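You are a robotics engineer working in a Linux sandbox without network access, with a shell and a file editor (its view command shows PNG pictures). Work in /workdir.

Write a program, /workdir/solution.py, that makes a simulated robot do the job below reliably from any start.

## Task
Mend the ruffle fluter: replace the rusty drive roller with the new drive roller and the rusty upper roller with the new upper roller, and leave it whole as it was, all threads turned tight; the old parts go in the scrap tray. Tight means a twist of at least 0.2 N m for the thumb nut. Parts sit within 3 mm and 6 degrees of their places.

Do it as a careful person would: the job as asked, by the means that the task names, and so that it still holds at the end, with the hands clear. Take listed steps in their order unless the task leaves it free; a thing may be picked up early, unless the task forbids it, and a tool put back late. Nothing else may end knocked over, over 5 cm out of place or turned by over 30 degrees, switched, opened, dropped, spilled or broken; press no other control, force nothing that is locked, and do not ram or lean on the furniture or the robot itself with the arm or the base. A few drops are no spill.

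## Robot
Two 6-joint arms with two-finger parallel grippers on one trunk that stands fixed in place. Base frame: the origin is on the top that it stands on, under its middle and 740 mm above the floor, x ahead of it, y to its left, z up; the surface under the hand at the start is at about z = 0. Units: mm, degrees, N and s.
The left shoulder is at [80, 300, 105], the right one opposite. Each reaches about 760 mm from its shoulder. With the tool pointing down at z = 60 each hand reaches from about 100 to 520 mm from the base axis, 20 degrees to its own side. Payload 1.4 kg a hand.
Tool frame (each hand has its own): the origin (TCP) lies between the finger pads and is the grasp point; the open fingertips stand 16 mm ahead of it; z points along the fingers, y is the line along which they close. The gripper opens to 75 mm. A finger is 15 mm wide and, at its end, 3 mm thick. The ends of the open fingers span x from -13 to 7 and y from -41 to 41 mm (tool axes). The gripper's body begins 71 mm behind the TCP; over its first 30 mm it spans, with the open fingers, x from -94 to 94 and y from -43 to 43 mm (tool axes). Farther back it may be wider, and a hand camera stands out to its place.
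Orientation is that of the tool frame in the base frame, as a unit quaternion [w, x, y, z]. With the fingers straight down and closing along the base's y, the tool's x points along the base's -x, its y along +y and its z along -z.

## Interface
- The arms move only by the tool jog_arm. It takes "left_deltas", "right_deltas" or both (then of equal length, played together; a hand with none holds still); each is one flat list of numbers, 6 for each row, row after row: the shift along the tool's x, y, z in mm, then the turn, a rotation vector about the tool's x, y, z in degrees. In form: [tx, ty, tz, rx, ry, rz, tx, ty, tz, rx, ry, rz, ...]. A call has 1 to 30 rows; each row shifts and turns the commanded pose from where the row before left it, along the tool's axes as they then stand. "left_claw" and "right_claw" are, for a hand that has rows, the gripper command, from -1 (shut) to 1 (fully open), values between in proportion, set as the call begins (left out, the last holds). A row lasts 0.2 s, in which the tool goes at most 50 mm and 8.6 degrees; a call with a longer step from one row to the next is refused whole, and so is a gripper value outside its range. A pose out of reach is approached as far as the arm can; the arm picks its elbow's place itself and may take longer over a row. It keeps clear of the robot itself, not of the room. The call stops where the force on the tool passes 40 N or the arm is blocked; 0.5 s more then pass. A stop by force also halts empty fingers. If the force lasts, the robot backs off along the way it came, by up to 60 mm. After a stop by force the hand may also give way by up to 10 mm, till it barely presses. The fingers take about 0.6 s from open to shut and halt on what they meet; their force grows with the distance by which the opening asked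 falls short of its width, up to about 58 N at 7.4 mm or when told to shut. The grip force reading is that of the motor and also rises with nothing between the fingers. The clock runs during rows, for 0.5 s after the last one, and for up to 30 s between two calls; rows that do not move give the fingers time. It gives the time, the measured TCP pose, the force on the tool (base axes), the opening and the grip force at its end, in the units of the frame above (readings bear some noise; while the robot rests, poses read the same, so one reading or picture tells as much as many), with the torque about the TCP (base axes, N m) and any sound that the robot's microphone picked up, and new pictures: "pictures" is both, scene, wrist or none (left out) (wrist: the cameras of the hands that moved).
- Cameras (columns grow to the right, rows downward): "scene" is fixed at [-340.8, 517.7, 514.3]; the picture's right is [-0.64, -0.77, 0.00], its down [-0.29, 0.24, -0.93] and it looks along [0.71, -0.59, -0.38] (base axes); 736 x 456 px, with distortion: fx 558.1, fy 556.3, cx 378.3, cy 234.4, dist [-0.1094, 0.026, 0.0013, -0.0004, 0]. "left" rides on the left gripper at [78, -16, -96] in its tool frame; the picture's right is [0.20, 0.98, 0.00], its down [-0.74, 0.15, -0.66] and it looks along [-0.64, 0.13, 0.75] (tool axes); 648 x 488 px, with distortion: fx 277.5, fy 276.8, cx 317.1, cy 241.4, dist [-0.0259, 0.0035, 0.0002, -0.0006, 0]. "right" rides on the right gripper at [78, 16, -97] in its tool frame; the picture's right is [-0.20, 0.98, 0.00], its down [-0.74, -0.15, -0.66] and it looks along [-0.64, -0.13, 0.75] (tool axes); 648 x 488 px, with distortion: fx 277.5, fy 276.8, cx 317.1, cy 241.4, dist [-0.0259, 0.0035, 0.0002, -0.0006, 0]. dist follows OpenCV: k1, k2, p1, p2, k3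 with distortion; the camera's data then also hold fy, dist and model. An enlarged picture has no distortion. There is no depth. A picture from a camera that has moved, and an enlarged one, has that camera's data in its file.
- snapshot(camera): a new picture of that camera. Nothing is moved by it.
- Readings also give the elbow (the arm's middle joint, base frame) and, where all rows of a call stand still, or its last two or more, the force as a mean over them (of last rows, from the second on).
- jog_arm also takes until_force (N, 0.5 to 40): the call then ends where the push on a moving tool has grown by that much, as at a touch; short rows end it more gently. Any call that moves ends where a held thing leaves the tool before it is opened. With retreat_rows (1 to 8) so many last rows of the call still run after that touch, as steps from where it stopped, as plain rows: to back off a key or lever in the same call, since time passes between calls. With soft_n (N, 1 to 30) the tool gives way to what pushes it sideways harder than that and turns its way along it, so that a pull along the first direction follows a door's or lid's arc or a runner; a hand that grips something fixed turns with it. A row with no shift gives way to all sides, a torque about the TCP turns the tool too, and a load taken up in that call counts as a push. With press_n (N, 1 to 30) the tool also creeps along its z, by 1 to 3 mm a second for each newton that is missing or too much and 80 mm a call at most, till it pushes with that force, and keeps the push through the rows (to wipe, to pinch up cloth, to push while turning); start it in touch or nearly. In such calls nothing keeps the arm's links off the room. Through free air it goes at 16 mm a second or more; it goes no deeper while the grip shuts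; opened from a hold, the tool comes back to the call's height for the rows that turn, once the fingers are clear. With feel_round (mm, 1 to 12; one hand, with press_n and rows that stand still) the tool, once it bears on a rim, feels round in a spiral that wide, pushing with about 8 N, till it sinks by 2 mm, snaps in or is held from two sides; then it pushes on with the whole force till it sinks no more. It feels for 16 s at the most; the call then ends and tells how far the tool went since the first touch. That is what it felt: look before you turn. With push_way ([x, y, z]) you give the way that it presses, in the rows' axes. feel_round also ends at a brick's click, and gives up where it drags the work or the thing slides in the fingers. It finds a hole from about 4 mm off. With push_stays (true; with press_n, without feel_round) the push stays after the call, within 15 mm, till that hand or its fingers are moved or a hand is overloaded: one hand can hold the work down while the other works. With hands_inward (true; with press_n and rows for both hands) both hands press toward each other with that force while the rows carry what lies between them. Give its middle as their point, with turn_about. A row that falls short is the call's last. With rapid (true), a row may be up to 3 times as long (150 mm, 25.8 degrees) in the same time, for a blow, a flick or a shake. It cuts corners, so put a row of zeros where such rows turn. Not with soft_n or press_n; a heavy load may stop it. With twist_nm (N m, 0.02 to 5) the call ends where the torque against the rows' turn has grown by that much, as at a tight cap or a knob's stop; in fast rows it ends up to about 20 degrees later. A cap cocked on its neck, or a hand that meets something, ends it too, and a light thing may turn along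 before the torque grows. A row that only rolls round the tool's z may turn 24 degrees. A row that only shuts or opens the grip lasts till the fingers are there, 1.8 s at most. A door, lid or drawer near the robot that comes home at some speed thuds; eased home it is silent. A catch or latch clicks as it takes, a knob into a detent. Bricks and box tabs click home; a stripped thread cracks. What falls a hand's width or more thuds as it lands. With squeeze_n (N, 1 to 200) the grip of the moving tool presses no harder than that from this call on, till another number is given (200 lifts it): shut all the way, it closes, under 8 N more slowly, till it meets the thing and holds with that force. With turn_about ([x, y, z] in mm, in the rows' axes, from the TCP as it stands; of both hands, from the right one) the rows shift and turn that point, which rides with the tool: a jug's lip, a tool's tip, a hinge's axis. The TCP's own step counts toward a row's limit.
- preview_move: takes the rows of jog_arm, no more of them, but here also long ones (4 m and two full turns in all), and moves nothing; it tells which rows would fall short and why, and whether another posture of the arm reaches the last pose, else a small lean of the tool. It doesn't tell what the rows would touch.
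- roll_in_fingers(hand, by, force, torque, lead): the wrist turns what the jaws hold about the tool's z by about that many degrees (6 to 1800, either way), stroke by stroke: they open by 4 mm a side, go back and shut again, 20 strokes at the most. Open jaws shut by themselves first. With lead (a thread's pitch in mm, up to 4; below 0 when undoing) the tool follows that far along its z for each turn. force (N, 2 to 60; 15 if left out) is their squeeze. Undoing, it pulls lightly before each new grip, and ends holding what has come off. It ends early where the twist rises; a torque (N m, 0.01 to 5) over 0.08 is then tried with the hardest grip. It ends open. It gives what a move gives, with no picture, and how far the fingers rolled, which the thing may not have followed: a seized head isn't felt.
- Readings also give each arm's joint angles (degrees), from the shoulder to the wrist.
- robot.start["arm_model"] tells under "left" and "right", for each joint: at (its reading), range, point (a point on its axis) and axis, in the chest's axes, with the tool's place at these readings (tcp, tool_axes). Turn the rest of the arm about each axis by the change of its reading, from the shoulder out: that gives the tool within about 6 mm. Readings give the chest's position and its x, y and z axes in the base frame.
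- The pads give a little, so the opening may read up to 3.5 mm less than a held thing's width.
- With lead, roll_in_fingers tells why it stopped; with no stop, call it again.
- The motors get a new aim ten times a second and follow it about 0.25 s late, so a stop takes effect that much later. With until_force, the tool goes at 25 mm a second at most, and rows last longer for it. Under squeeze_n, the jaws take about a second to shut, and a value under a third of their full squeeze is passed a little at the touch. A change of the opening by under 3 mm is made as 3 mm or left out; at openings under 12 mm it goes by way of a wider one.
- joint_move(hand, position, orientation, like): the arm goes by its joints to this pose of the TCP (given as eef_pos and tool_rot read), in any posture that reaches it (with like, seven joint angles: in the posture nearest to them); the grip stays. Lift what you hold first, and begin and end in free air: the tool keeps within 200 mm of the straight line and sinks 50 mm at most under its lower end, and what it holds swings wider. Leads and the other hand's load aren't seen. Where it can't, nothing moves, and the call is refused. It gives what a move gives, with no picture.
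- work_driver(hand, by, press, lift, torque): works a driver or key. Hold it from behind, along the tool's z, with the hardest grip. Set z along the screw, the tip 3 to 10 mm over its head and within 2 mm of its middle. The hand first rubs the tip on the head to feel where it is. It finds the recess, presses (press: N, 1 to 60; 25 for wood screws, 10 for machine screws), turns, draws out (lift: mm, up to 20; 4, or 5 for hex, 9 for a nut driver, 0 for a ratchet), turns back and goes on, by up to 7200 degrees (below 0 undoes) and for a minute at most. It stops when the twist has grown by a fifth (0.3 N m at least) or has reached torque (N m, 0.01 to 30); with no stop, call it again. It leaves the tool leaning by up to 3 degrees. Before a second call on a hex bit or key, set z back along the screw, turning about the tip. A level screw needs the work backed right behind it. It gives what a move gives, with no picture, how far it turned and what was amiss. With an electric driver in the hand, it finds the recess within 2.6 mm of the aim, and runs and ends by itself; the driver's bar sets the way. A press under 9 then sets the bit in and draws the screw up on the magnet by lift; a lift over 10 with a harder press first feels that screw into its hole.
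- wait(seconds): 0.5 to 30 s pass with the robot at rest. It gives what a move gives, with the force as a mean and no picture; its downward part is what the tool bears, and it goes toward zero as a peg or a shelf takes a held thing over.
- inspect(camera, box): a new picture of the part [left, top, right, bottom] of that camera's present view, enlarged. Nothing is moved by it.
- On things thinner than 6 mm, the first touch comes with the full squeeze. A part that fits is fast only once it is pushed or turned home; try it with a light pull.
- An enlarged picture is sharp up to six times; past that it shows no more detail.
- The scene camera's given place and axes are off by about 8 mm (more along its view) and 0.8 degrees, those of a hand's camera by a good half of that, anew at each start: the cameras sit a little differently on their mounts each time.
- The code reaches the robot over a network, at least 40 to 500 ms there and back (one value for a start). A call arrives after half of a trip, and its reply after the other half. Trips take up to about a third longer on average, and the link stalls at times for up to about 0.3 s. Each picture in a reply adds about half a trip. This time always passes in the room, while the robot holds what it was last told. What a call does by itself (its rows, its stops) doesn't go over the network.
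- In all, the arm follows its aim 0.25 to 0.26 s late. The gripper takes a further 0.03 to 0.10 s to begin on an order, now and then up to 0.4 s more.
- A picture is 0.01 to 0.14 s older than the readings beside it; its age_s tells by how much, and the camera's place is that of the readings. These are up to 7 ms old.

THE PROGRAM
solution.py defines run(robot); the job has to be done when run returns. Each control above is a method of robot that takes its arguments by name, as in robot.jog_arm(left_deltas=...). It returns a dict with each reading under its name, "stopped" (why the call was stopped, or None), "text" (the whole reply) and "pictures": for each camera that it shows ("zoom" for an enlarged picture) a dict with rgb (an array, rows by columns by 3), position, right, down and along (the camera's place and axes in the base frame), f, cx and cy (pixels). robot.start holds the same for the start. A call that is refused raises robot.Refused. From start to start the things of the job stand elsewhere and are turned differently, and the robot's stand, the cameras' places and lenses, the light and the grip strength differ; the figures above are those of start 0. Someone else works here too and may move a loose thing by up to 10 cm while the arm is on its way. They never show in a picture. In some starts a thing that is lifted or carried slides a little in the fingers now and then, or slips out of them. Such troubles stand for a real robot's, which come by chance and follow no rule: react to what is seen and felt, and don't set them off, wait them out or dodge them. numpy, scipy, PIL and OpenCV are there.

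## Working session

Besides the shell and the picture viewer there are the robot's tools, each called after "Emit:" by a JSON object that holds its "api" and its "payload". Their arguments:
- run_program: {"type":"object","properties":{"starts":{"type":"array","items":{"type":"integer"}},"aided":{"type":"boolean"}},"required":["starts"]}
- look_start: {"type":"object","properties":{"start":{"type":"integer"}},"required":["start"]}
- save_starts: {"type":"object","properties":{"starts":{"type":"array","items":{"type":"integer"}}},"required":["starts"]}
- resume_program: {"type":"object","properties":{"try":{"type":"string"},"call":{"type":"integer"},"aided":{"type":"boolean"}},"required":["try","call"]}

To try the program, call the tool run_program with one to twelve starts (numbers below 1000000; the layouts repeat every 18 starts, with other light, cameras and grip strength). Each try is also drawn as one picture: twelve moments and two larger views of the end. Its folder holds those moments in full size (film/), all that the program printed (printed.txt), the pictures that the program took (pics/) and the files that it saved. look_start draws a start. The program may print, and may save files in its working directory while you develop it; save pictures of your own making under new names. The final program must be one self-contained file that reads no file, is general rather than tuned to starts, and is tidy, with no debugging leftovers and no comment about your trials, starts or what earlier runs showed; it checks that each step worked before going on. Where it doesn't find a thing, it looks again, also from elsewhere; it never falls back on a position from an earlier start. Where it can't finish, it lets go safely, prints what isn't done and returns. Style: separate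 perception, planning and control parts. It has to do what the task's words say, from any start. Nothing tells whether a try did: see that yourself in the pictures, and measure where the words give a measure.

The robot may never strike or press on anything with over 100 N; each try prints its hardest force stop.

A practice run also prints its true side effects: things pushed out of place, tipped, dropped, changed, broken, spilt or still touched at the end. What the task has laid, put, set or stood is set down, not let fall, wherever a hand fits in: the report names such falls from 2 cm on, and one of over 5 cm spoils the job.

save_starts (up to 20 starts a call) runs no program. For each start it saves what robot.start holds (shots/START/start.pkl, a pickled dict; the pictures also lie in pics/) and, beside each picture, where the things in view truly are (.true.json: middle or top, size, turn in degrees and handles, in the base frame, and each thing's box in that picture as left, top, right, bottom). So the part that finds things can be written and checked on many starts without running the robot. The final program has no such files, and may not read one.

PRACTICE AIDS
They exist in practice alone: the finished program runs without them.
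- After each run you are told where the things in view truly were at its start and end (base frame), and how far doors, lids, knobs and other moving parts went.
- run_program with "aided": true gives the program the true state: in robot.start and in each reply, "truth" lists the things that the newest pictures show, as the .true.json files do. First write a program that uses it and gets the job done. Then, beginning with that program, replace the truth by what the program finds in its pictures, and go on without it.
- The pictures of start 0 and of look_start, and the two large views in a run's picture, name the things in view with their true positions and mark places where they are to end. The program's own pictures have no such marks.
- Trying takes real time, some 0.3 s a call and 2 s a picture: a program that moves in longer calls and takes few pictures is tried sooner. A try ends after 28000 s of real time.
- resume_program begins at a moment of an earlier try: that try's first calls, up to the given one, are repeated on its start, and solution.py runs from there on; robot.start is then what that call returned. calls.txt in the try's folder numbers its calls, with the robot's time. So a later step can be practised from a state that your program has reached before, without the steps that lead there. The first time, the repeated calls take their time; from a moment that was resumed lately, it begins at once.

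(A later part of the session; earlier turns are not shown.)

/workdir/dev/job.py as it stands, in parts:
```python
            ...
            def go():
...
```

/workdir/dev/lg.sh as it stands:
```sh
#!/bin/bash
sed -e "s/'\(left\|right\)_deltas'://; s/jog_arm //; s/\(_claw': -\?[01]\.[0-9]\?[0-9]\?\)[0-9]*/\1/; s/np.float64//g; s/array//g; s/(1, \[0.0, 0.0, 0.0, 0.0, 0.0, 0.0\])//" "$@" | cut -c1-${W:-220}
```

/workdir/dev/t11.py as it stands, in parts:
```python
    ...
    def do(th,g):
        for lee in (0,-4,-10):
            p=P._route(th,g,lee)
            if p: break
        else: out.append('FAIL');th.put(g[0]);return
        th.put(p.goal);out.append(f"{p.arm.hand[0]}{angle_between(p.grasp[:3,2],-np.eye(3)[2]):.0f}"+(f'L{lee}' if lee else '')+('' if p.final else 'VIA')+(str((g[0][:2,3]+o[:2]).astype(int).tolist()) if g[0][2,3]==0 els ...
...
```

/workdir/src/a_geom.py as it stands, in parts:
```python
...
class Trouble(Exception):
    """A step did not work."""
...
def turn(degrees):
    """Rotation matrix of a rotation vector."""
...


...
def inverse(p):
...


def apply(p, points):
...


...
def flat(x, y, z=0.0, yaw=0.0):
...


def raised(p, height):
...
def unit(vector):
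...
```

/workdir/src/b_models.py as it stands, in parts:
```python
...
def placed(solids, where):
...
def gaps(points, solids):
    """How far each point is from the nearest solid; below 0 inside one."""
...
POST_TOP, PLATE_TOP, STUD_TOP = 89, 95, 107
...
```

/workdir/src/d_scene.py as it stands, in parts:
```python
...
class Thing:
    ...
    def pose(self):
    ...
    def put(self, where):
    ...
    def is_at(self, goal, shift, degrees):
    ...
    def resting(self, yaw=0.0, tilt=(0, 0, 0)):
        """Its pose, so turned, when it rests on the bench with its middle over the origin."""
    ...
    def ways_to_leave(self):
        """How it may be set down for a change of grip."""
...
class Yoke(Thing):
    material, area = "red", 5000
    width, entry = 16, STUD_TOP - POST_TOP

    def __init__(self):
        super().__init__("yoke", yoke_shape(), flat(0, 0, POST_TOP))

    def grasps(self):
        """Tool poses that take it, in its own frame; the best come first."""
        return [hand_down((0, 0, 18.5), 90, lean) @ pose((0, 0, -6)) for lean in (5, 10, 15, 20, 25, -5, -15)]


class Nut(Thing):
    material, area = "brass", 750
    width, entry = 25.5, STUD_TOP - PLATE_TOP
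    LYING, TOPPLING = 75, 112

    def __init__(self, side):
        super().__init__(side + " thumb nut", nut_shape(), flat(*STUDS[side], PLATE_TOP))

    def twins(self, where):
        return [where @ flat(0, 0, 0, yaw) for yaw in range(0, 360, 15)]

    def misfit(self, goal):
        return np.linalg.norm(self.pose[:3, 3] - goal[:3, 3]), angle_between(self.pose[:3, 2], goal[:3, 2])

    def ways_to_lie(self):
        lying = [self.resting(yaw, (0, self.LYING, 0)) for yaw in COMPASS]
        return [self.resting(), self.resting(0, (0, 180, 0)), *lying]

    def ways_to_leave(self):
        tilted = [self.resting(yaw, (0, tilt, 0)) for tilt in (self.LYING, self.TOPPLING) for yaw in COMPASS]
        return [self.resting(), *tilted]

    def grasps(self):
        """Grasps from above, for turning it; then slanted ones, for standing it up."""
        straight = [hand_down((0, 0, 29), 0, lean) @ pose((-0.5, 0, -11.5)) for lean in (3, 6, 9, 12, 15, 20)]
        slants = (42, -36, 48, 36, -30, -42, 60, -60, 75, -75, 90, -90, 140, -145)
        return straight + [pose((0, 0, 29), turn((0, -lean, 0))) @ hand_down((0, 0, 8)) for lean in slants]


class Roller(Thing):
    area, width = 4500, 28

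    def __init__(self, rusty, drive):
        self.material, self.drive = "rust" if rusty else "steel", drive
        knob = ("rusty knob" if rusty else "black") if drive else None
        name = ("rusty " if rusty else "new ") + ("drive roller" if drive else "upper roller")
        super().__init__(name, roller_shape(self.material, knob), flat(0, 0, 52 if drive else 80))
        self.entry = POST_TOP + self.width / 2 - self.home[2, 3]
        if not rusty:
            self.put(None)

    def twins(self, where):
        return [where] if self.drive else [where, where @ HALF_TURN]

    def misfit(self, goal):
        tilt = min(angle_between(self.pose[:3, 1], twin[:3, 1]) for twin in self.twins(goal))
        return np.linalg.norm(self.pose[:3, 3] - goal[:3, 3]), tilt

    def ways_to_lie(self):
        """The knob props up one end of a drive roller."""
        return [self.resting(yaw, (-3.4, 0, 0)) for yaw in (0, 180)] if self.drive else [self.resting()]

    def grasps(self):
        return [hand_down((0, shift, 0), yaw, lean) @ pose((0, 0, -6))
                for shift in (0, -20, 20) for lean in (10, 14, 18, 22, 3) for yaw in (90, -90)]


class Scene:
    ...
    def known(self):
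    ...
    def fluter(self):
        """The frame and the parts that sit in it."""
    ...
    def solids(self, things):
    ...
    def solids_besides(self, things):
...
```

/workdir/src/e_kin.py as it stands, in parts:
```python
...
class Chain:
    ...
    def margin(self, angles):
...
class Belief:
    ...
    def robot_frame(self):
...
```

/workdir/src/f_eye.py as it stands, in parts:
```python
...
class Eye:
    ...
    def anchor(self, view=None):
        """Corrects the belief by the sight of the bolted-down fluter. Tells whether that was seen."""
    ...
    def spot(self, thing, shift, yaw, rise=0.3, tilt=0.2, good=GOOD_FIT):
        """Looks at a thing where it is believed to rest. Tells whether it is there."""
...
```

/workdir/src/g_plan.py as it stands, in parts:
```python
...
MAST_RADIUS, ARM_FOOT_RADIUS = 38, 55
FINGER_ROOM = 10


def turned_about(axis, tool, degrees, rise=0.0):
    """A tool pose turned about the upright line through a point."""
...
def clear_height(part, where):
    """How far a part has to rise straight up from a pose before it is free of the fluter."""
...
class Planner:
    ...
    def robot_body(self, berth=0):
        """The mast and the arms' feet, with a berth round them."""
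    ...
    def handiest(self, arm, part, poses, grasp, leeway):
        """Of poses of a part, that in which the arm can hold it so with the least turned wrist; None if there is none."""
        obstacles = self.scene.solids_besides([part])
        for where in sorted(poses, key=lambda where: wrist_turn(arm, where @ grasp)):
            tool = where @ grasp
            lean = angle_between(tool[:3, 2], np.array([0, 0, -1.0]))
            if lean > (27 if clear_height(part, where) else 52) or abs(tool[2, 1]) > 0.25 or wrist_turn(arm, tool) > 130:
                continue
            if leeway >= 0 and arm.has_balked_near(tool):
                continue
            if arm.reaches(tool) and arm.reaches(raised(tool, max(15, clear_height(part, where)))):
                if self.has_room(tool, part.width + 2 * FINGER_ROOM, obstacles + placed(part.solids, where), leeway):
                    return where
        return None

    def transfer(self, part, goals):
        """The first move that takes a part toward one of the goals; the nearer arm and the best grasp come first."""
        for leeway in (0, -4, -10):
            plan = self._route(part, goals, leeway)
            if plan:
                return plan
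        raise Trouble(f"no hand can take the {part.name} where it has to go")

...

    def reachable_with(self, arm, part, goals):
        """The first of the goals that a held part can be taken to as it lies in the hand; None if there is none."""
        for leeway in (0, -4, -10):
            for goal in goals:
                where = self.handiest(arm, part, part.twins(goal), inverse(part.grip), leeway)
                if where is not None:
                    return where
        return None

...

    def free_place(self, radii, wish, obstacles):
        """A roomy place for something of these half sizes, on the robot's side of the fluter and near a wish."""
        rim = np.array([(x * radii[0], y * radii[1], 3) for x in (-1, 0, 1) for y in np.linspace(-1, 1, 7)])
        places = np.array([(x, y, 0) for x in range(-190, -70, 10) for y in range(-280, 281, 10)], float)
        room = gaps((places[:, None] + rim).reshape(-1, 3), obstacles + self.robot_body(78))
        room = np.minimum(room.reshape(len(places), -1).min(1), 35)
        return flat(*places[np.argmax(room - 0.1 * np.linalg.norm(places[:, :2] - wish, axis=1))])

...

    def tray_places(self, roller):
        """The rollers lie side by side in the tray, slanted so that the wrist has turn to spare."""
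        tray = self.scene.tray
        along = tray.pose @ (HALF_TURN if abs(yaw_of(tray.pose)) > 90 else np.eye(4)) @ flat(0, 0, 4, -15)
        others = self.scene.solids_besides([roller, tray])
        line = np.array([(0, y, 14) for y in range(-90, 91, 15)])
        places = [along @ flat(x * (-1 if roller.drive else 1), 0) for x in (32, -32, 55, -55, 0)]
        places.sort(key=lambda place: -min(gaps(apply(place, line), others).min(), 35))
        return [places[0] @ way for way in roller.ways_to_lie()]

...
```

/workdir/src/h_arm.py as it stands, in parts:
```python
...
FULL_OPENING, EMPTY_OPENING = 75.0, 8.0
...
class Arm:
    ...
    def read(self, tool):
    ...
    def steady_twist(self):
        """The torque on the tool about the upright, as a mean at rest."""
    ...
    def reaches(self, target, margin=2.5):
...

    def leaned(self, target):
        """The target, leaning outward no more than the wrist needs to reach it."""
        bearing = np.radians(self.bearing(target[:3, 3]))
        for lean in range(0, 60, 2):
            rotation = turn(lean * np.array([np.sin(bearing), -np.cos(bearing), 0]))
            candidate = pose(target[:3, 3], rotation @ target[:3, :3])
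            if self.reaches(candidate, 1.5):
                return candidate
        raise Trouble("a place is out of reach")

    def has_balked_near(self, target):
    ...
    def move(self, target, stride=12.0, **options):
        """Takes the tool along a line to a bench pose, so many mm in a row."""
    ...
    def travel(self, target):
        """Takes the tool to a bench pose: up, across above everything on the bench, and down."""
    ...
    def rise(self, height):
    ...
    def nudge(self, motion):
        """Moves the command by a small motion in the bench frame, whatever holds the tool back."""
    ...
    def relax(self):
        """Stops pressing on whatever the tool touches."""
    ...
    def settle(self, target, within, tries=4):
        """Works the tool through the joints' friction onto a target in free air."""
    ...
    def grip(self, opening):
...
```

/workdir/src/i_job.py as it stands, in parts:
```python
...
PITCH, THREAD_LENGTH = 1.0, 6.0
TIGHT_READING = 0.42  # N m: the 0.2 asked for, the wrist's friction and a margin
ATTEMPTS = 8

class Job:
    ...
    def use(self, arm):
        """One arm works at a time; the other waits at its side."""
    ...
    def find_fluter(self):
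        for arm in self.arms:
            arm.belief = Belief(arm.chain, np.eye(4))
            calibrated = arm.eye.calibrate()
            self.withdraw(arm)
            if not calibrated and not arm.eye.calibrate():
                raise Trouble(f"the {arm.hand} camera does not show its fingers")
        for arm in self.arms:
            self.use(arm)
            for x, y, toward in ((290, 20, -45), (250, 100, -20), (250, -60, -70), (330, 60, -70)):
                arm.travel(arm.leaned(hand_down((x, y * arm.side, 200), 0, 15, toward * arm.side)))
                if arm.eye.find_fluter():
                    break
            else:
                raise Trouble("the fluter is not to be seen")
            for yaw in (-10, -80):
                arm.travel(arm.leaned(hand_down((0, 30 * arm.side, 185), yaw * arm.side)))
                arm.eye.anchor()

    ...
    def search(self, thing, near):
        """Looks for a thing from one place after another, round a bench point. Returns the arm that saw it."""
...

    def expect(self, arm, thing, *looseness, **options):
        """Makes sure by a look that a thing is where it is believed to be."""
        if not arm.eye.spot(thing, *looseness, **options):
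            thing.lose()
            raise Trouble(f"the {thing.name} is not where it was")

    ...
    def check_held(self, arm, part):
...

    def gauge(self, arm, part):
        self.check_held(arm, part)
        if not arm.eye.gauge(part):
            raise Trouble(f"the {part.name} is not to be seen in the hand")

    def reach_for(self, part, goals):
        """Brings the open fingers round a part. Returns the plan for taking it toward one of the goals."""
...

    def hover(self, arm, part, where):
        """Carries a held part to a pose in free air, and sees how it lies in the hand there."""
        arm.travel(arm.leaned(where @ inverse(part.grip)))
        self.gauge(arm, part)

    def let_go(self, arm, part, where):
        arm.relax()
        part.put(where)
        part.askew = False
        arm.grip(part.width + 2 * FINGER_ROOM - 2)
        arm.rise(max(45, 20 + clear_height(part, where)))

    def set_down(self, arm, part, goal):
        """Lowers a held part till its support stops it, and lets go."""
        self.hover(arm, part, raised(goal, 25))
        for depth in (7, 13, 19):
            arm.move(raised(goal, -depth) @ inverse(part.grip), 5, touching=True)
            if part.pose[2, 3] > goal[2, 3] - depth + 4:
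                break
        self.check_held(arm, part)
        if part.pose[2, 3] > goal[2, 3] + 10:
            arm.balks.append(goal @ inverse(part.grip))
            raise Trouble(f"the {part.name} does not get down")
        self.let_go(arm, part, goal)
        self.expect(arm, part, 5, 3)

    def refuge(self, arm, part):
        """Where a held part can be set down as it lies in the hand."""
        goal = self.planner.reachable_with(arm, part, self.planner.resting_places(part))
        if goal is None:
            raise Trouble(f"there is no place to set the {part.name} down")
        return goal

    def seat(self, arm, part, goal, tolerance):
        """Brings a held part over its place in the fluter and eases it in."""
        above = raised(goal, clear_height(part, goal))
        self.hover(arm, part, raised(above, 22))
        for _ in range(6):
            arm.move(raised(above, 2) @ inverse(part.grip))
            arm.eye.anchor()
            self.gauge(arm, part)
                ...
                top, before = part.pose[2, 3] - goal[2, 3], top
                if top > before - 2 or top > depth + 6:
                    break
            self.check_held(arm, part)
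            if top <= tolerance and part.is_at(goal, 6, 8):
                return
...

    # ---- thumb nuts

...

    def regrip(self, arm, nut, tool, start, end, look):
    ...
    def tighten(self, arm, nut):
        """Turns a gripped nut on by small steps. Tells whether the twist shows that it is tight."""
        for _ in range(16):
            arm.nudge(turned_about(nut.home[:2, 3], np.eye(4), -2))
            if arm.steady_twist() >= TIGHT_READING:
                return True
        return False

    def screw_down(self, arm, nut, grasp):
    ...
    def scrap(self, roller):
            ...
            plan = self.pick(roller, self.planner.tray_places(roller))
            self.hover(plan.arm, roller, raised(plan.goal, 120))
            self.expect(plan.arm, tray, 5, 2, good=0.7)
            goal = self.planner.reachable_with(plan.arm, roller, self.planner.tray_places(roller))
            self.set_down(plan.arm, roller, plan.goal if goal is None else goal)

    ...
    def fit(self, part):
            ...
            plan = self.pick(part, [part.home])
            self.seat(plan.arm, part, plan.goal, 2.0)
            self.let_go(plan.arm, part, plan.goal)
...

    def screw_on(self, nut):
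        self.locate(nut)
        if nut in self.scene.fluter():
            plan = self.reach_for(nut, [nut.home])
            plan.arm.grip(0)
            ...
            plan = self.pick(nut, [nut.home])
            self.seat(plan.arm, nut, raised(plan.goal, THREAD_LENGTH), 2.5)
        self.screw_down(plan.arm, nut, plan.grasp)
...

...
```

```bash
cd /workdir && grep "BEFORE\|AFTER\|DOWN\|^UP\|^   N" runs/024_start7/log.txt | W=150 dev/lg.sh
```

```text
BEFORE (2, 0) (0, 0) [-12.5, 66.3, 111.1, -2.6, -2.3, -0.1]  err[-1.1, 2.1, -2.0] tilt3
   N [0. 0.] [ 8.6 -7.2 16.2] [2.1, -3.4, 7.0]
   N [0. 0.] [ 8.6 -6.9 16.1] [3.6, -4.0, 6.6]
   N [0. 0.] [ 6.7 -5.2 15.9] [4.3, -5.0, 7.1]
   N [0. 0.] [-0.1  2.5 10.3] [2.1, -0.7, 2.6]
AFTER 4 [-21.1, 76.5, 105.3, -1.6, -1.4, -0.1]  err[-0.5, 0.9, -1.7] tilt1
DOWN [-20.8, 75.7, 104.8, -2.3, -2.0, -0.1]  err[-0.4, 0.4, -2.2] tilt2
UP [-19.9, 74.5, 114.8, -2.6, -2.2, -0.1]
BEFORE (0, 2) (0, 0) [-13.2, 66.9, 111.0, -2.9, -2.6, -0.0]  err[-0.0, 0.7, -2.0] tilt3
   N [0. 0.] [ 7.3 -6.7 15.9] [4.1, -3.8, 8.2]
   N [0. 0.] [ 7.  -6.  16.1] [4.6, -3.0, 7.6]
   N [0. 0.] [-0.4  2.1 10.1] [1.4, 0.0, 1.6]
AFTER 3 [-21.4, 76.1, 105.1, -1.8, -1.6, -0.1]  err[-0.9, 0.7, -2.0] tilt2
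DOWN [-19.6, 72.5, 99.1, -2.4, -2.1, -0.1]  err[0.8, -0.8, -1.9] tilt0
UP [-20.2, 72.9, 109.8, -2.2, -1.8, -0.1]
BEFORE (-2, 0) (0, 0) [-20.9, 71.0, 105.6, -0.9, -0.8, -0.2]  err[-0.2, 0.3, -1.4] tilt0
   N [0. 0.] [ 0.4 -2.7 10.6] [3.4, -3.8, 3.8]
   N [0. 0.] [ 0.1 -1.2 10.6] [4.1, -6.7, 6.4]
   N [0. 0.] [-0.2 -0.8 10.5] [3.7, -2.7, 2.7]
   N [0. 0.] [-0.5 -0.3 10.5] [2.5, -3.8, 3.0]
   N [0. 0.] [-0.1  1.1  9.8] [2.3, -2.8, 0.4]
   N [1.6 0. ] [0.3 1.1 9.7] [-0.7, -1.7, -0.1]
   N [1.6 0. ] [0.2 1.1 9.6] [-4.3, 3.1, -3.6]
   N [1.6 0. ] [1.7 0.8 9.5] [-4.9, 3.0, -2.9]
   N [1.6 0. ] [1.8 0.7 9.5] [-3.9, 0.9, -0.7]
   N [1.6 0. ] [1.7 0.4 9.6] [-2.0, 3.1, -1.6]
   N [0.8 1.4] [1.7 0.6 9.6] [0.4, 0.1, -0.3]
   N [0.8 1.4] [1.5 0.7 9.6] [1.4, -2.4, 2.2]
   N [0.8 1.4] [1.1 0.7 9.6] [2.3, -3.4, 4.2]
   N [0.8 1.4] [1.1 0.7 9.6] [2.7, -3.5, 3.7]
   N [0.8 1.4] [1.  1.1 9.8] [3.3, -4.8, 3.6]
   N [-0.8  1.4] [-0.2  1.   6.3] [2.9, -3.2, 2.0]
AFTER 16 [-21.2, 75.0, 101.3, -1.5, -1.0, -0.7]  err[-0.5, 1.4, -1.7] tilt1
DOWN [-20.0, 73.1, 99.1, -2.6, -1.8, -0.5]  err[0.5, -0.1, -1.9] tilt0
UP [-18.9, 71.8, 106.6, -2.4, -1.6, -0.5]
BEFORE (0, -2.5) (0, 0) [-20.6, 70.3, 105.6, -0.5, -0.4, -0.1]  err[0.3, 0.5, -1.4] tilt1
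   N [0. 0.] [ 0.6 -3.4 10.8] [2.3, -4.2, 3.4]
   N [0. 0.] [ 0.8 -2.9 10.5] [3.4, -4.7, 4.1]
   N [0. 0.] [ 0.6 -2.8 10.6] [2.3, -5.6, 4.3]
   N [0. 0.] [ 0.1 -2.  10.9] [3.1, -4.8, 3.1]
   N [0. 0.] [0.4 1.2 9.3] [3.6, -4.0, 2.0]
   N [1.6 0. ] [0.5 1.3 9.1] [-1.2, -0.3, -1.4]
   N [1.6 0. ] [0.6 1.  9.1] [-3.5, 1.1, -2.9]
   N [1.6 0. ] [1.1 0.3 9.3] [-3.9, 3.5, -1.7]
   N [1.6 0. ] [1.3 0.1 9.4] [-3.8, 2.2, -3.9]
   N [0.8 1.4] [1.3 0.1 9.4] [-2.3, 0.7, -1.5]
   N [0.8 1.4] [1.3 0.5 9.5] [-0.1, -1.7, -0.5]
   N [0.8 1.4] [1.5 0.8 9.6] [2.2, -5.5, 2.4]
   N [0.8 1.4] [0.9 1.1 8.1] [2.1, -4.4, 2.3]
AFTER 13 [-20.1, 75.1, 103.1, -1.3, -0.2, -0.1]  err[0.9, 0.5, -1.9] tilt1
DOWN [-20.4, 73.7, 99.4, -1.6, -0.1, -0.2]  err[0.6, 0.2, -1.6] tilt0
UP [-20.0, 72.3, 111.1, -1.6, 0.1, -0.2]
BEFORE (1.5, 0) (1.5, 0) [-18.5, 73.0, 106.0, -0.4, -0.3, -0.0]  err[0.5, 1.1, -1.0] tilt1
   N [0. 0.] [ 2.5 -1.  11.2] [4.1, -6.3, 4.5]
   N [0. 0.] [ 2.  -0.3 11.2] [2.9, -4.0, 4.0]
   N [0. 0.] [ 2.  -0.3 11.3] [4.0, -3.7, 3.6]
   N [0. 0.] [ 1.9 -0.3 11.2] [2.9, -4.4, 3.4]
   N [1.6 0. ] [ 2.  -0.2 11.2] [1.1, -2.4, 2.6]
   N [1.6 0. ] [ 2.8  0.3 11.3] [3.7, -4.7, 4.6]
   N [0.8 1.4] [ 3.   0.8 11.2] [2.9, -4.4, 3.8]
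   N [0.8 1.4] [ 2.7  1.2 11.3] [2.5, -3.6, 3.9]
   N [-0.8  1.4] [ 0.8  2.6 11.1] [2.6, -3.7, 3.6]
   N [-0.8  1.4] [ 0.6  2.3 11. ] [2.3, -1.9, 3.4]
   N [-0.8  1.4] [-0.2  2.5 11.2] [0.1, 1.3, -0.5]
   N [-0.8  1.4] [-0.5  2.8 11.1] [-3.4, 4.3, -2.7]
   N [-0.8  1.4] [-0.1  2.5 10.9] [-2.3, 3.0, -2.2]
   N [-1.6  0. ] [-0.3  1.7 10.8] [-2.5, 4.7, -3.0]
   N [-1.6  0. ] [-0.3 -1.2  9.1] [-2.1, 4.3, -3.4]
AFTER 15 [-21.3, 72.8, 104.1, -0.9, -0.6, 0.1]  err[0.5, 0.1, -0.9] tilt0
DOWN [-21.3, 73.7, 99.9, -0.8, -0.6, 0.1]  err[-0.4, -0.1, -1.1] tilt0
UP [-21.4, 74.8, 108.0, -0.2, -0.2, 0.1]
BEFORE (0, -1.5) (0, -1.5) [-20.6, 70.5, 105.7, -0.3, -0.1, -0.3]  err[-0.7, -0.4, -1.3] tilt1
   N [0. 0.] [ 0.6 -3.2 10.8] [4.5, -4.4, 7.4]
   N [0. 0.] [ 0.9 -2.9 10.7] [4.8, -6.4, 8.1]
   N [0. 0.] [ 0.5 -2.9 10.9] [3.8, -3.4, 5.7]
   N [0. 0.] [ 0.9 -2.6 10.9] [3.9, -4.3, 5.3]
   N [0. 0.] [ 0.8 -2.4 10.8] [3.7, -3.7, 4.9]
   N [1.6 0. ] [ 0.7 -2.3 10.8] [3.4, -3.6, 4.9]
   N [1.6 0. ] [ 0.9 -2.1 10.9] [2.3, -5.3, 5.8]
   N [1.6 0. ] [ 1.2 -1.6 10.8] [3.1, -5.3, 6.1]
   N [0.8 1.4] [-0.2  1.7  7.5] [2.5, -3.4, 2.1]
AFTER 9 [-21.2, 75.7, 102.5, -2.0, -1.1, 0.0]  err[-0.5, 1.3, -1.5] tilt2
DOWN [-19.5, 72.6, 99.7, -2.7, -1.5, 0.0]  err[1.1, -0.6, -1.3] tilt0
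UP [-19.8, 72.1, 112.3, -2.9, -1.5, 0.1]
BEFORE (-2, 2) (-2, 2) [-22.8, 76.5, 106.0, -0.5, -0.5, -0.1]  err[0.0, 0.6, -1.0] tilt1
   N [0. 0.] [-2.3  1.9 10.9] [2.1, -2.7, 2.8]
   N [1.6 0. ] [-2.   2.2 10.9] [-1.7, 0.5, -0.2]
   N [1.6 0. ] [-1.7  2.2 10.9] [-2.9, 1.7, -1.9]
   N [1.6 0. ] [-0.1  2.  10.8] [-3.7, 2.7, -2.7]
   N [0.8 1.4] [ 0.3  2.4 10.8] [-1.3, 0.0, 0.8]
   N [0.8 1.4] [ 0.3  2.4 10.8] [2.4, -3.6, 3.0]
   N [0.8 1.4] [ 0.2  2.5 10.9] [4.1, -4.7, 3.4]
   N [0.8 1.4] [-0.1  2.2 11.2] [3.3, -3.3, 3.3]
   N [0.8 1.4] [-0.5  2.9 11.1] [3.4, -3.5, 3.1]
   N [-0.8  1.4] [-1.7  3.8 11.1] [3.0, -3.2, 4.2]
   N [-0.8  1.4] [-2.7  4.2 11. ] [4.0, -2.6, 3.6]
   N [-0.8  1.4] [-2.8  4.2 11. ] [2.1, -1.5, 3.0]
   N [-0.8  1.4] [-2.8  4.3 10.9] [2.6, 0.0, 1.7]
   N [-0.8  1.4] [-4.   3.3 11.2] [-0.1, 1.1, -1.6]
   N [-1.6  0. ] [-6.2  1.6 11.2] [-0.9, 2.9, -1.2]
   N [-1.6  0. ] [-6.   2.3 10.8] [-1.2, 2.1, -2.3]
   N [-1.6  0. ] [-5.2  2.  10.6] [-3.6, 2.7, -2.5]
   N [-1.6  0. ] [-4.1  2.  10.8] [-3.5, 3.9, -2.0]
   N [-0.8 -1.4] [-3.7  1.7 10.8] [-2.8, 2.8, -3.0]
   N [-0.8 -1.4] [-2.9  0.4 10.7] [-4.5, 4.0, -2.6]
   N [ 0.8 -1.4] [ 0.7 -0.6 10.1] [-3.2, 3.4, -2.8]
   N [ 0.8 -1.4] [ 0.9 -0.4 10.2] [0.8, -0.2, 0.8]
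   N [ 0.8 -1.4] [ 0.7 -0.3 10.2] [1.8, -3.5, 1.3]
   N [ 0.8 -1.4] [ 0.3 -0.1 10.4] [3.1, -4.6, 2.3]
   N [ 0.8 -1.4] [-0.5  0.2 10.5] [3.0, -3.5, 1.6]
AFTER False [-21.5, 74.2, 105.5, -1.0, -1.1, 0.2]  err[-0.8, -0.5, -0.5] tilt1
UP [-21.8, 74.2, 117.9, -1.1, -1.2, 0.3]
BEFORE (0, 2.5) (0, 2.5) [-21.3, 76.4, 105.9, -0.1, -0.1, 0.1]  err[-1.3, -0.6, -1.1] tilt1
   N [1.6 0. ] [ 0.3  2.6 10.8] [1.3, -2.1, 2.9]
   N [1.6 0. ] [ 1.   2.8 10.5] [-3.1, 1.3, -1.0]
   N [1.6 0. ] [ 0.9  2.7 10.6] [-3.6, 2.6, -2.1]
   N [1.6 0. ] [ 1.2  2.8 10.6] [-3.7, 3.3, -1.8]
   N [0.8 1.4] [ 1.5  3.1 10.6] [-1.1, -1.6, 0.6]
   N [0.8 1.4] [ 1.5  3.1 10.7] [2.3, -3.2, 3.8]
   N [0.8 1.4] [ 1.4  3.  10.8] [2.4, -3.8, 3.9]
   N [0.8 1.4] [ 1.7  3.2 10.7] [3.0, -4.1, 5.0]
   N [0.8 1.4] [ 1.7  3.5 10.6] [2.4, -3.6, 4.6]
   N [-0.8  1.4] [ 1.3  3.5 10.7] [3.7, -3.6, 3.7]
   N [-0.8  1.4] [-0.1  4.  10.8] [4.1, -4.8, 3.5]
   N [-0.8  1.4] [ 0.   3.9 10.7] [5.0, -3.3, 3.5]
   N [-0.8  1.4] [-0.1  3.9 10.6] [3.9, -3.6, 4.0]
   N [-0.8  1.4] [-0.6  4.3 10.7] [3.2, -1.7, 4.4]
   N [-1.6  0. ] [-0.7  4.4 10.8] [4.6, -1.7, 4.1]
   N [-1.6  0. ] [-1.1  4.1 10.8] [2.3, 1.6, 3.3]
   N [-1.6  0. ] [-2.   3.6 10.8] [0.7, 2.8, -0.7]
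   N [-1.6  0. ] [-4.2  1.7 10.8] [-0.6, 2.1, -0.6]
   N [-1.6  0. ] [-3.7  1.7 10.7] [-3.6, 3.1, -2.5]
   N [-0.8 -1.4] [-3.1  1.5 10.6] [-2.9, 3.3, -1.9]
   N [-0.8 -1.4] [-2.8  1.3 10.7] [-2.3, 3.2, -1.7]
   N [-0.8 -1.4] [-2.8  1.1 10.7] [-3.0, 2.5, -1.8]
   N [-0.8 -1.4] [-0.1  0.7 10.6] [-3.6, 2.8, -3.4]
   N [-0.8 -1.4] [-0.2  0.7 10.7] [-0.7, -0.5, 0.8]
   N [ 0.8 -1.4] [-0.1  0.9 10.6] [-1.2, -0.2, 0.4]
   N [ 0.8 -1.4] [ 0.4  1.4 10.3] [-5.3, 4.5, -2.4]
AFTER False [-20.6, 75.4, 105.3, -0.5, -0.3, 0.4]  err[0.3, -0.4, -1.7] tilt0
UP [-21.7, 76.9, 117.9, -0.6, -0.4, 0.4]
```

```bash
cd /workdir && sed -n 14,62p runs/024_start7/log.txt | W=190 dev/lg.sh
```

```text
  #346 t585.1 { (1, [-1.4, -0.2, -2.2, -0.3, -0.3, -0.2])} -> p[154.1, 155.0, 39.5] F[-1.7, 2.5, -0.9] M[0.0, -0.05, 0.04] op45.5 g0.1  
  #347 t586.0 { (1, [-1.1, -0.1, -2.5, -0.3, -0.5, -0.2])} -> p[153.3, 153.7, 41.9] F[-0.8, 2.9, -1.3] M[-0.11, -0.03, 0.02] op45.5 g0.0  
  #348 t587.0 {'left_claw': -1.0,  } -> p[153.1, 153.3, 42.0] F[-1.2, 2.8, 0.0] M[-0.02, 0.02, -0.03] op24.8 g50.9  
>> lift left left thumb nut
  #349 t588.0 { (2, [2.1, -0.5, -17.5, -0.0, -0.0, 0.0])} -> p[153.2, 152.1, 56.2] F[0.9, 0.7, -2.8] M[-0.05, -0.02, -0.04] op24.8 g50.6  
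> hover left left thumb nut [-21.0, 74.0, 134.0, -0.0, 0.0, 0.0]
  #350 t591.1 { (12, [-109.7, 32.3, -104.6, -1.9, -2.9, -15.4])} -> p[242.7, 85.5, 175.1] F[-2.8, 3.5, -4.3] M[-0.03, -0.01, -0.02] op24.8 g50.9  
  fit91 score 0.61 n38 f770 d[-0.1 -0.7 -0.2  0.   0.1  0. ] sd[1.1 1.1 1.4 1.8 1.7 0.6] 0.1s
  fit92 score 0.86 n37 f770 d[ 2.6 -4.  -3.  -2.9 -2.6  0. ] sd[0.9 0.6 1.7 1.2 1.2 0.6] 0.4s
  = gauge left thumb nut True [-16.7, 69.8, 131.9, -5.5, -5.2, 0.2]  err[1.8, 0.4, -2.2] tilt6 grip [-2.5, 0.9, 43.1, 68.8, 165.1, 0.7]
  #352 t592.9 { (2, [-12.6, -1.0, 18.1, 0.7, 4.4, 0.7])} -> p[249.5, 78.0, 157.0] F[-3.0, 3.5, -1.5] M[0.05, 0.02, -0.01] op24.8 g51.2  
  fit93 score 0.78 n576 f278 d[ 0.4 -1.1 -0.6 -0.1  0.   0.2] sd[0.1 0.2 0.3 0.1 0.1 0.1] 1.4s
  fit94 score 0.95 n38 f801 d[-0.5 -0.   0.2  0.   0.2 -0. ] sd[0.5 0.4 1.1 0.8 0.8 0.6] 0.0s
  = gauge left thumb nut True [-13.4, 65.1, 113.1, -2.3, -1.9, -0.3]  err[0.0, 0.7, -1.9] tilt2 grip [-2.1, 0.5, 42.9, 68.8, 165.3, 0.7]
  #355 t595.7 { (1, [-0.9, 2.7, 2.0, -0.3, 0.4, -0.4])} -> p[252.7, 77.2, 155.3] F[0.0, 0.4, -0.4] M[-0.01, 0.07, -0.04] op24.8 g51.4  
  #356 t596.6 { (1, [3.9, -0.3, 1.3, -0.2, 0.4, -0.6])} -> p[252.6, 77.3, 155.3] F[3.6, -4.5, 4.7] M[0.01, 0.03, -0.09] op24.8 g51.4  
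  #357 t597.4 { (1, [-0.0, -0.6, 1.2, -0.4, 0.2, 0.2])} -> p[252.3, 77.1, 155.1] F[2.0, -2.3, 3.1] M[-0.01, -0.06, -0.05] op24.8 g51.1  
  #358 t598.2 { (1, [0.4, -0.0, -1.2, -0.1, -0.3, 0.0])} -> p[251.7, 76.8, 155.2] F[3.2, -4.3, 3.4] M[-0.03, 0.03, -0.03] op24.8 g51.0  
  #359 t599.6 { (4, [10.2, 1.6, 5.4, 0.3, 1.8, 0.7])} -> p[250.1, 79.1, 154.7] F[3.9, -4.7, 7.3] M[-0.06, -0.1, 0.04] op24.8 g51.2  
BEFORE (2, 0) (0, 0) [-12.5, 66.3, 111.1, -2.6, -2.3, -0.1]  err[-1.1, 2.1, -2.0] tilt3
  #360 t600.5 { (1, [2.5, -0.1, 0.2, -0.0, 0.0, -0.0])} -> p[250.1, 79.9, 154.7] F[2.1, -3.4, 7.0] M[-0.1, -0.17, 0.04] op24.8 g51.2  
   N [0. 0.] [ 8.6 -7.2 16.2] [2.1, -3.4, 7.0]
  #361 t601.3 { (1, [2.5, -0.2, 0.2, -0.0, 0.0, -0.0])} -> p[249.7, 80.4, 154.4] F[3.6, -4.0, 6.6] M[-0.13, -0.16, 0.04] op24.8 g51.1  
   N [0. 0.] [ 8.6 -6.9 16.1] [3.6, -4.0, 6.6]
  #362 t602.2 { (1, [2.5, -0.3, 0.2, -0.0, 0.0, -0.0])} -> p[247.9, 82.0, 154.3] F[4.3, -5.0, 7.1] M[-0.16, -0.15, 0.06] op24.8 g51.3  
   N [0. 0.] [ 6.7 -5.2 15.9] [4.3, -5.0, 7.1]
  #363 t603.0 { (1, [2.5, -0.3, 0.2, -0.0, 0.0, -0.0])} -> p[241.6, 89.2, 149.6] F[2.1, -0.7, 2.6] M[-0.1, -0.11, 0.07] op24.8 g51.4  
   N [0. 0.] [-0.1  2.5 10.3] [2.1, -0.7, 2.6]
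AFTER 4 [-21.1, 76.5, 105.3, -1.6, -1.4, -0.1]  err[-0.5, 0.9, -1.7] tilt1
  #364 t604.2 { (3, [-9.3, -0.3, 7.3, 0.1, -2.9, 0.1])} -> p[241.8, 88.2, 148.6] F[4.5, -4.7, 7.6] M[0.04, 0.03, -0.01] op24.8 g51.3  
DOWN [-20.8, 75.7, 104.8, -2.3, -2.0, -0.1]  err[-0.4, 0.4, -2.2] tilt2
  #365 t605.0 { (1, [-0.5, -0.3, -7.8, 0.1, -0.5, -0.1])} -> p[241.6, 88.6, 149.0] F[-0.8, 1.5, -2.7] M[-0.03, -0.03, 0.03] op24.8 g51.0  
  #366 t606.5 { (4, [0.8, -0.2, -11.6, -0.0, 0.7, -0.0])} -> p[242.3, 87.8, 158.9] F[-2.9, 4.3, -3.1] M[-0.05, -0.04, 0.01] op24.8 g51.8  
UP [-19.9, 74.5, 114.8, -2.6, -2.2, -0.1]
  #367 t607.3 { (1, [-15.0, -2.6, 3.6, -0.5, 0.4, -0.2])} -> p[249.6, 74.5, 155.7] F[-4.6, 6.2, -5.1] M[-0.09, -0.01, -0.08] op24.8 g51.5  
  fit95 score 0.78 n572 f278 d[-0.3  1.5 -0.4  0.2  0.1 -0. ] sd[0.1 0.1 0.3 0.1 0.1 0.1] 1.4s
  fit96 score 0.92 n36 f801 d[ 0.1 -0.2 -0.1 -0.1 -0.2 -0. ] sd[0.6 0.5 1.3 1.  1.  0.6] 0.1s
  = gauge left thumb nut True [-11.6, 61.0, 111.8, -2.5, -2.3, -0.2]  err[0.7, -0.3, -2.2] tilt2 grip [-2.3, 0.4, 42.9, 68.7, 165.1, 0.9]
  #370 t610.4 { (2, [6.9, 5.2, 1.2, 0.2, 0.7, 0.2])} -> p[251.9, 78.1, 155.4] F[4.3, -6.1, 3.9] M[0.02, -0.08, 0.06] op24.8 g50.6  
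  #371 t611.6 { (2, [1.7, -0.7, -1.4, -0.4, -0.3, -0.7])} -> p[249.8, 78.8, 155.2] F[0.2, 1.0, -1.0] M[-0.16, -0.01, -0.08] op24.8 g51.0  
  #372 t612.5 { (1, [-0.7, 1.0, 3.4, 0.4, 0.8, 0.4])} -> p[251.1, 79.0, 154.9] F[1.3, -3.5, 4.5] M[-0.09, -0.08, 0.04] op24.8 g51.4  
  #373 t613.5 { (2, [-0.3, -0.4, 3.1, 0.2, 0.8, -0.0])} -> p[250.8, 79.3, 155.0] F[-0.5, -0.5, 3.0] M[-0.07, -0.16, 0.03] op24.8 g50.6  
  #374 t615.2 { (5, [10.8, -1.2, 4.3, -0.9, 1.5, 0.2])} -> p[248.6, 80.5, 154.5] F[2.9, -2.3, 6.6] M[-0.19, -0.11, 0.01] op24.8 g50.8  
BEFORE (0, 2) (0, 0) [-13.2, 66.9, 111.0, -2.9, -2.6, -0.0]  err[-0.0, 0.7, -2.0] tilt3
  #375 t616.0 { (1, [2.5, -0.1, 0.2, -0.0, 0.0, -0.0])} -> p[248.2, 81.0, 154.5] F[4.1, -3.8, 8.2] M[-0.21, -0.15, 0.02] op24.8 g50.6  
   N [0. 0.] [ 7.3 -6.7 15.9] [4.1, -3.8, 8.2]
  #376 t616.8 { (1, [2.5, -0.1, 0.2, -0.0, 0.0, -0.0])} -> p[247.6, 81.8, 154.5] F[4.6, -3.0, 7.6] M[-0.19, -0.14, -0.05] op24.8 g51.5  
   N [0. 0.] [ 7.  -6.  16.1] [4.6, -3.0, 7.6]
  #377 t617.6 { (1, [2.5, -0.2, 0.2, -0.0, 0.0, -0.0])} -> p[241.0, 89.2, 149.2] F[1.4, 0.0, 1.6] M[-0.01, -0.03, -0.02] op24.8 g50.6  
```

```bash
cd /workdir && python3 - <<'EOF'
def sub(p,a,b):
    s=open(p).read();assert s.count(a)==1,(p,a,s.count(a));open(p,'w').write(s.replace(a,b))
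# ---- arm
sub('src/h_arm.py','''    def leaned(self, target):
        """The target, leaning outward no more than the wrist needs to reach it."""
        bearing = np.radians(self.bearing(target[:3, 3]))
        for lean in range(0, 60, 2):
            rotation = turn(lean * np.array([np.sin(bearing), -np.cos(bearing), 0]))
            candidate = pose(target[:3, 3], rotation @ target[:3, :3])
            if self.reaches(candidate, 1.5):
                return candidate
        raise Trouble("a place is out of reach")
''','''    def leaned(self, target, pivot=None):
        """The target, leaning outward about a bench point no more than the wrist needs to reach it."""
        pivot = target[:3, 3] if pivot is None else pivot
        bearing = np.radians(self.bearing(pivot))
        for lean in (0, 1, *range(2, 60, 2)):
            candidate = pose(pivot, turn(lean * np.array([np.sin(bearing), -np.cos(bearing), 0]))) @ pose(-pivot) @ target
            if self.reaches(candidate, 1.5):
                return candidate
        raise Trouble("a place is out of reach")

    def holding(self, part, where):
        """The tool pose that puts a held part at a pose."""
        return self.leaned(where @ inverse(part.grip), where[:3, 3])
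''')
# ---- scene
sub('src/d_scene.py','    width, entry = 16, STUD_TOP - POST_TOP\n','    width, entry, play = 16, STUD_TOP - POST_TOP, 4\n')
sub('src/d_scene.py','    width, entry = 25.5, STUD_TOP - PLATE_TOP\n','    width, entry, play = 25.5, STUD_TOP - PLATE_TOP, 3.5\n')
sub('src/d_scene.py','    area, width = 4500, 28\n','    area, width, play = 4500, 28, 5.5\n')
# ---- planner
s=open('src/g_plan.py').read()
a=s.index('    def free_place(');b=s.index('    def tray_places(')
s=s[:a]+'''    def free_place(self, part, way, wish, obstacles, berth):
        """A roomy pose for a part that lies in a given way, on the robot's side of the fluter and near a wish.

        Also returns how much room there is round it.
        """
        ticks = [np.linspace(low, high, 2 + int((high - low) / 25)) for low, high in zip(part.low, part.high)]
        body = apply(way, np.stack(np.meshgrid(*ticks), -1).reshape(-1, 3))
        body = np.unique(np.round(body * (1, 1, 0) + (0, 0, 3)), axis=0)
        places = np.array([(x, y, 0) for x in range(-190, -70, 10) for y in range(-280, 281, 10)], float)
        room = gaps((places[:, None] + body).reshape(-1, 3), obstacles + self.robot_body(berth))
        room = np.minimum(room.reshape(len(places), -1).min(1), 35)
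        best = np.argmax(room - 0.1 * np.linalg.norm(places[:, :2] - wish, axis=1))
        return flat(*places[best]) @ way, room[best]

    def parking_places(self):
        """Where the yoke and the nuts wait while the rollers are changed."""
        middle = self.arms[0].belief.robot_frame[1, 3] / 2
        places, obstacles = {}, self.scene.solids(self.scene.known())
        for part in (self.scene.yoke, *self.scene.nuts):
            places[part] = self.free_place(part, part.resting(), (-115, middle + 1.9 * part.home[1, 3]), obstacles, 78)[0]
            obstacles += placed(part.solids, places[part])
        return places

    def resting_places(self, part):
        """Poses in which a part can be left for a while."""
        obstacles = self.scene.solids_besides([part])
        found = [self.free_place(part, way, (-115, y), obstacles, 50) for way in part.ways_to_leave() for y in (100, -100)]
        poses = [where for where, room in found if room > 15]
        if isinstance(part, Roller):
            poses += self.tray_places(part)
        return poses

'''+s[b:]
s=s.replace('''            if arm.reaches(tool) and arm.reaches(raised(tool, max(15, clear_height(part, where)))):
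''','''            if all(arm.reaches(raised(tool, height), 4 + leeway / 4) for height in (0, max(15, clear_height(part, where)))):
''')
s=s.replace('''    def reachable_with(self, arm, part, goals):
        """The first of the goals that a held part can be taken to as it lies in the hand; None if there is none."""
        for leeway in (0, -4, -10):
''','''    def reachable_with(self, arm, part, goals):
        """The first of the goals that a held part can be taken to as it lies in the hand; None if there is none."""
        for leeway in LEEWAYS:
''').replace("for leeway in (0, -4, -10):","for leeway in LEEWAYS:").replace("FINGER_ROOM = 10\n","FINGER_ROOM = 10\nLEEWAYS = (0, -4, -10)\n")
open('src/g_plan.py','w').write(s)
# ---- job
s=open('src/i_job.py').read()
a=s.index('    def hover(');b=s.index('    # ---- thumb nuts')
s=s[:a]+'''    def hover(self, arm, part, where):
        """Carries a held part to a pose in free air. Tells whether it was seen how it lies in the hand there."""
        self.use(arm)
        arm.travel(arm.holding(part, where))
        self.check_held(arm, part)
        return arm.eye.gauge(part)

    def lower(self, arm, part, goal):
        """Lowers a held part toward a pose till something stops it. Returns how far above the pose it is then."""
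        top = part.pose[2, 3] - goal[2, 3]
        while top > -15:
            arm.move(arm.holding(part, raised(goal, top - 10)), 3.5, touching=True)
            top, before = part.pose[2, 3] - goal[2, 3], top
            if top > before - 5.5:
                break
        self.check_held(arm, part)
        return top

    def feel_for(self, arm, part, goal):
        """Slides a part that has come down on a rim to its place, and then round that. Tells whether it sank in."""
        level = part.pose[2, 3]
        arm.nudge(pose((0, 0, -3)))
        for aim in [np.zeros(2)] + [1.5 * turn((0, 0, angle))[:2, 0] for angle in range(0, 360, 60)]:
            for _ in range(4):
                miss = goal[:2, 3] + aim - part.pose[:2, 3]
                if np.linalg.norm(miss) < 0.5:
                    break
                arm.nudge(flat(*unit(miss) * np.clip(1.5 * np.linalg.norm(miss), 1.4, 2.5)))
                if part.pose[2, 3] < level - 1.2:
                    return True
        return False

    def let_go(self, arm, part, where):
        arm.relax()
        part.put(where)
        part.askew = False
        arm.grip(part.width + 2 * FINGER_ROOM - 2)
        arm.rise(max(45, 20 + clear_height(part, where)))

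    def set_down(self, arm, part, goal):
        """Lowers a held part till its support stops it, and lets go."""
        self.hover(arm, part, raised(goal, 25))
        arm.move(arm.holding(part, raised(goal, 8)), 6)
        if self.lower(arm, part, goal) > 10:
            arm.balks.append(goal @ inverse(part.grip))
            raise Trouble(f"the {part.name} does not get down")
        self.let_go(arm, part, goal)
        self.expect(arm, part, 5, 3)

    def refuge(self, arm, part):
        """Where a held part can be set down as it lies in the hand; best where it came from."""
        came_from = [] if clear_height(part, part.last_rest) else [part.last_rest]
        goal = self.planner.reachable_with(arm, part, came_from + self.planner.resting_places(part))
        if goal is None:
            raise Trouble(f"there is no place to set the {part.name} down")
        return goal

    def seat(self, arm, part, goal):
        """Brings a held part over its place in the fluter and eases it in."""
        above = raised(goal, clear_height(part, goal))
        self.hover(arm, part, raised(above, 22))
        for _ in range(4):
            arm.move(arm.holding(part, raised(above, 4)))
            arm.eye.anchor()
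            self.check_held(arm, part)
            if not arm.eye.gauge(part) or self.planner.reachable_with(arm, part, [goal]) is None:
                raise Trouble(f"the {part.name} lies badly in the hand")
            arm.settle(arm.holding(part, above), 0.8)
            top = self.lower(arm, part, goal)
            for _ in range(3):
                if top < part.play / 2 or not self.feel_for(arm, part, goal):
                    break
                top = self.lower(arm, part, goal)
            if top < part.play and part.is_at(goal, 7, 8):
                return
            arm.relax()
        raise Trouble(f"the {part.name} does not go into its place")

'''+s[b:]
open('src/i_job.py','w').write(s)
J='src/i_job.py'
sub(J,'''    def gauge(self, arm, part):
        self.check_held(arm, part)
        if not arm.eye.gauge(part):
            raise Trouble(f"the {part.name} is not to be seen in the hand")

''','')
sub(J,'''            self.use(arm)
            arm.grip(FULL_OPENING)
''','''            self.use(arm)
            if all(other.holder is not arm for other in self.scene.things):
                arm.grip(FULL_OPENING)
''')
sub(J,'''            self.hover(plan.arm, roller, raised(plan.goal, 120))
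            self.expect(plan.arm, tray, 5, 2, good=0.7)
''','''            self.hover(plan.arm, roller, raised(plan.goal, 120))
            if not plan.arm.eye.spot(tray, 5, 2, good=0.7):
                self.search(tray, tray.centre)
''')
sub(J,'self.seat(plan.arm, part, plan.goal, 2.0)','self.seat(plan.arm, part, plan.goal)')
sub(J,'raised(plan.goal, THREAD_LENGTH), 2.5)','raised(plan.goal, THREAD_LENGTH))')
sub(J,'        if nut in self.scene.fluter():\n            plan = self.reach_for','        if nut in self.scene.fluter() and not nut.askew:\n            plan = self.reach_for')
sub(J,'''        for _ in range(16):
            arm.nudge(turned_about(nut.home[:2, 3], np.eye(4), -2))
            if arm.steady_twist() >= TIGHT_READING:
                return True
        return False
''','''        twists = []
        for _ in range(16):
            arm.nudge(turned_about(nut.home[:2, 3], np.eye(4), -2))
            twists.append(arm.steady_twist())
            if twists[-1] >= FIRM_TWIST:
                return True
        return np.median(twists[-5:]) >= LEAST_TWIST
''')
sub(J,'''TIGHT_READING = 0.42  # N m: the 0.2 asked for, the wrist's friction and a margin
''','''# Readings in N m: the 0.2 asked for plus the wrist's friction, which has to do where the fingers slip, and with a margin.
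LEAST_TWIST, FIRM_TWIST = 0.33, 0.42
''')
sub(J,'''    def expect(self, arm, thing, *looseness, **options):''','''    def expect(self, arm, thing, *looseness):''')
sub(J,'''spot(thing, *looseness, **options):''','''spot(thing, *looseness):''')
EOF
sed -i "s/for lee in (0,-4,-10)/for lee in LEEWAYS/" dev/t11.py; cd dev; python3 t11.py | cut -c1-110; cd ..; dev/mk.sh -
```

```text
0 [ 310. -100.] l9[120, 140] r3[210, -190] r5[190, -50] r10 r10 l14 l14 r5 l9 r3 0.9
1 [310. -50.] l6[190, 110] r3[190, -170] r5[190, -30] r10 r10 l10 l10 r5 l6 r3 0.7
2 [ 310. -100.] l9[190, 90] r3[210, -190] r5[190, -50] r10 r10 l14 l14 r5 l9 r3 1.0
3 [310. -50.] l6[120, 120] r3[190, -170] r5[190, -30] r10 r10 l10 l10 r5 l6 r3 0.8
4 [310.  50.] l3[200, 170] r9[150, -120] l5[190, 20] r10 r10 l10 l10 l5 l3 r9 0.9
5 [260. -50.] l3[140, 120] r3[160, -150] r5[160, -20] r10 r10 l10 l10 r5 l3 r3 0.5
6 [310.   0.] l3[190, 140] r6[150, -140] l10[190, 0] r10 r10 l10 l10 l10 l3 r6 0.7
7 [260.   0.] l3[160, 140] r3[120, -130] l5[160, 0] r10 r10 l10 l10 l5 l3 r3 0.4
8 [310.   0.] l3[190, 140] r6[150, -140] l10[190, 0] r10 r10 l10 l10 l10 l3 r6 0.7
9 [310.   0.] l3[140, 130] r6[160, -150] l10[190, -20] r10 r10 l10 l10 l10 l3 r6 0.7
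10 [260.  50.] l3[160, 150] r6[110, -120] l5[160, 20] r10 r10 l10 l10 l5 l3 r6 0.8
11 [310.   0.] l3[190, 140] r6[150, -140] l10[190, 0] r10 r10 l10 l10 l10 l3 r6 0.8
12 [260.  50.] l3[160, 150] r6[110, -120] l5[160, 20] r10 r10 l10 l10 l5 l3 r6 0.8
13 [310.   0.] l3[190, 140] r6[150, -140] l10[190, 0] r10 r10 l10 l10 l10 l3 r6 0.7
14 [310.   0.] l3[160, 130] r6[150, -140] l10[190, 0] r10 r10 l10 l10 l10 l3 r6 0.7
15 [310.  50.] l3[190, 160] r9[150, -120] l5[190, 20] r10 r10 l10 l10 l5 l3 r9 0.8
16 [ 260. -100.] l6[150, 90] r3[90, -130] r5[160, -50] r10 r10 l10 l10 r5 l6 r3 0.7
17 [310.   0.] l3[190, 140] r6[150, -140] l10[190, 0] r10 r10 l10 l10 l10 l3 r6 0.7
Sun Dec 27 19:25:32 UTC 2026
```

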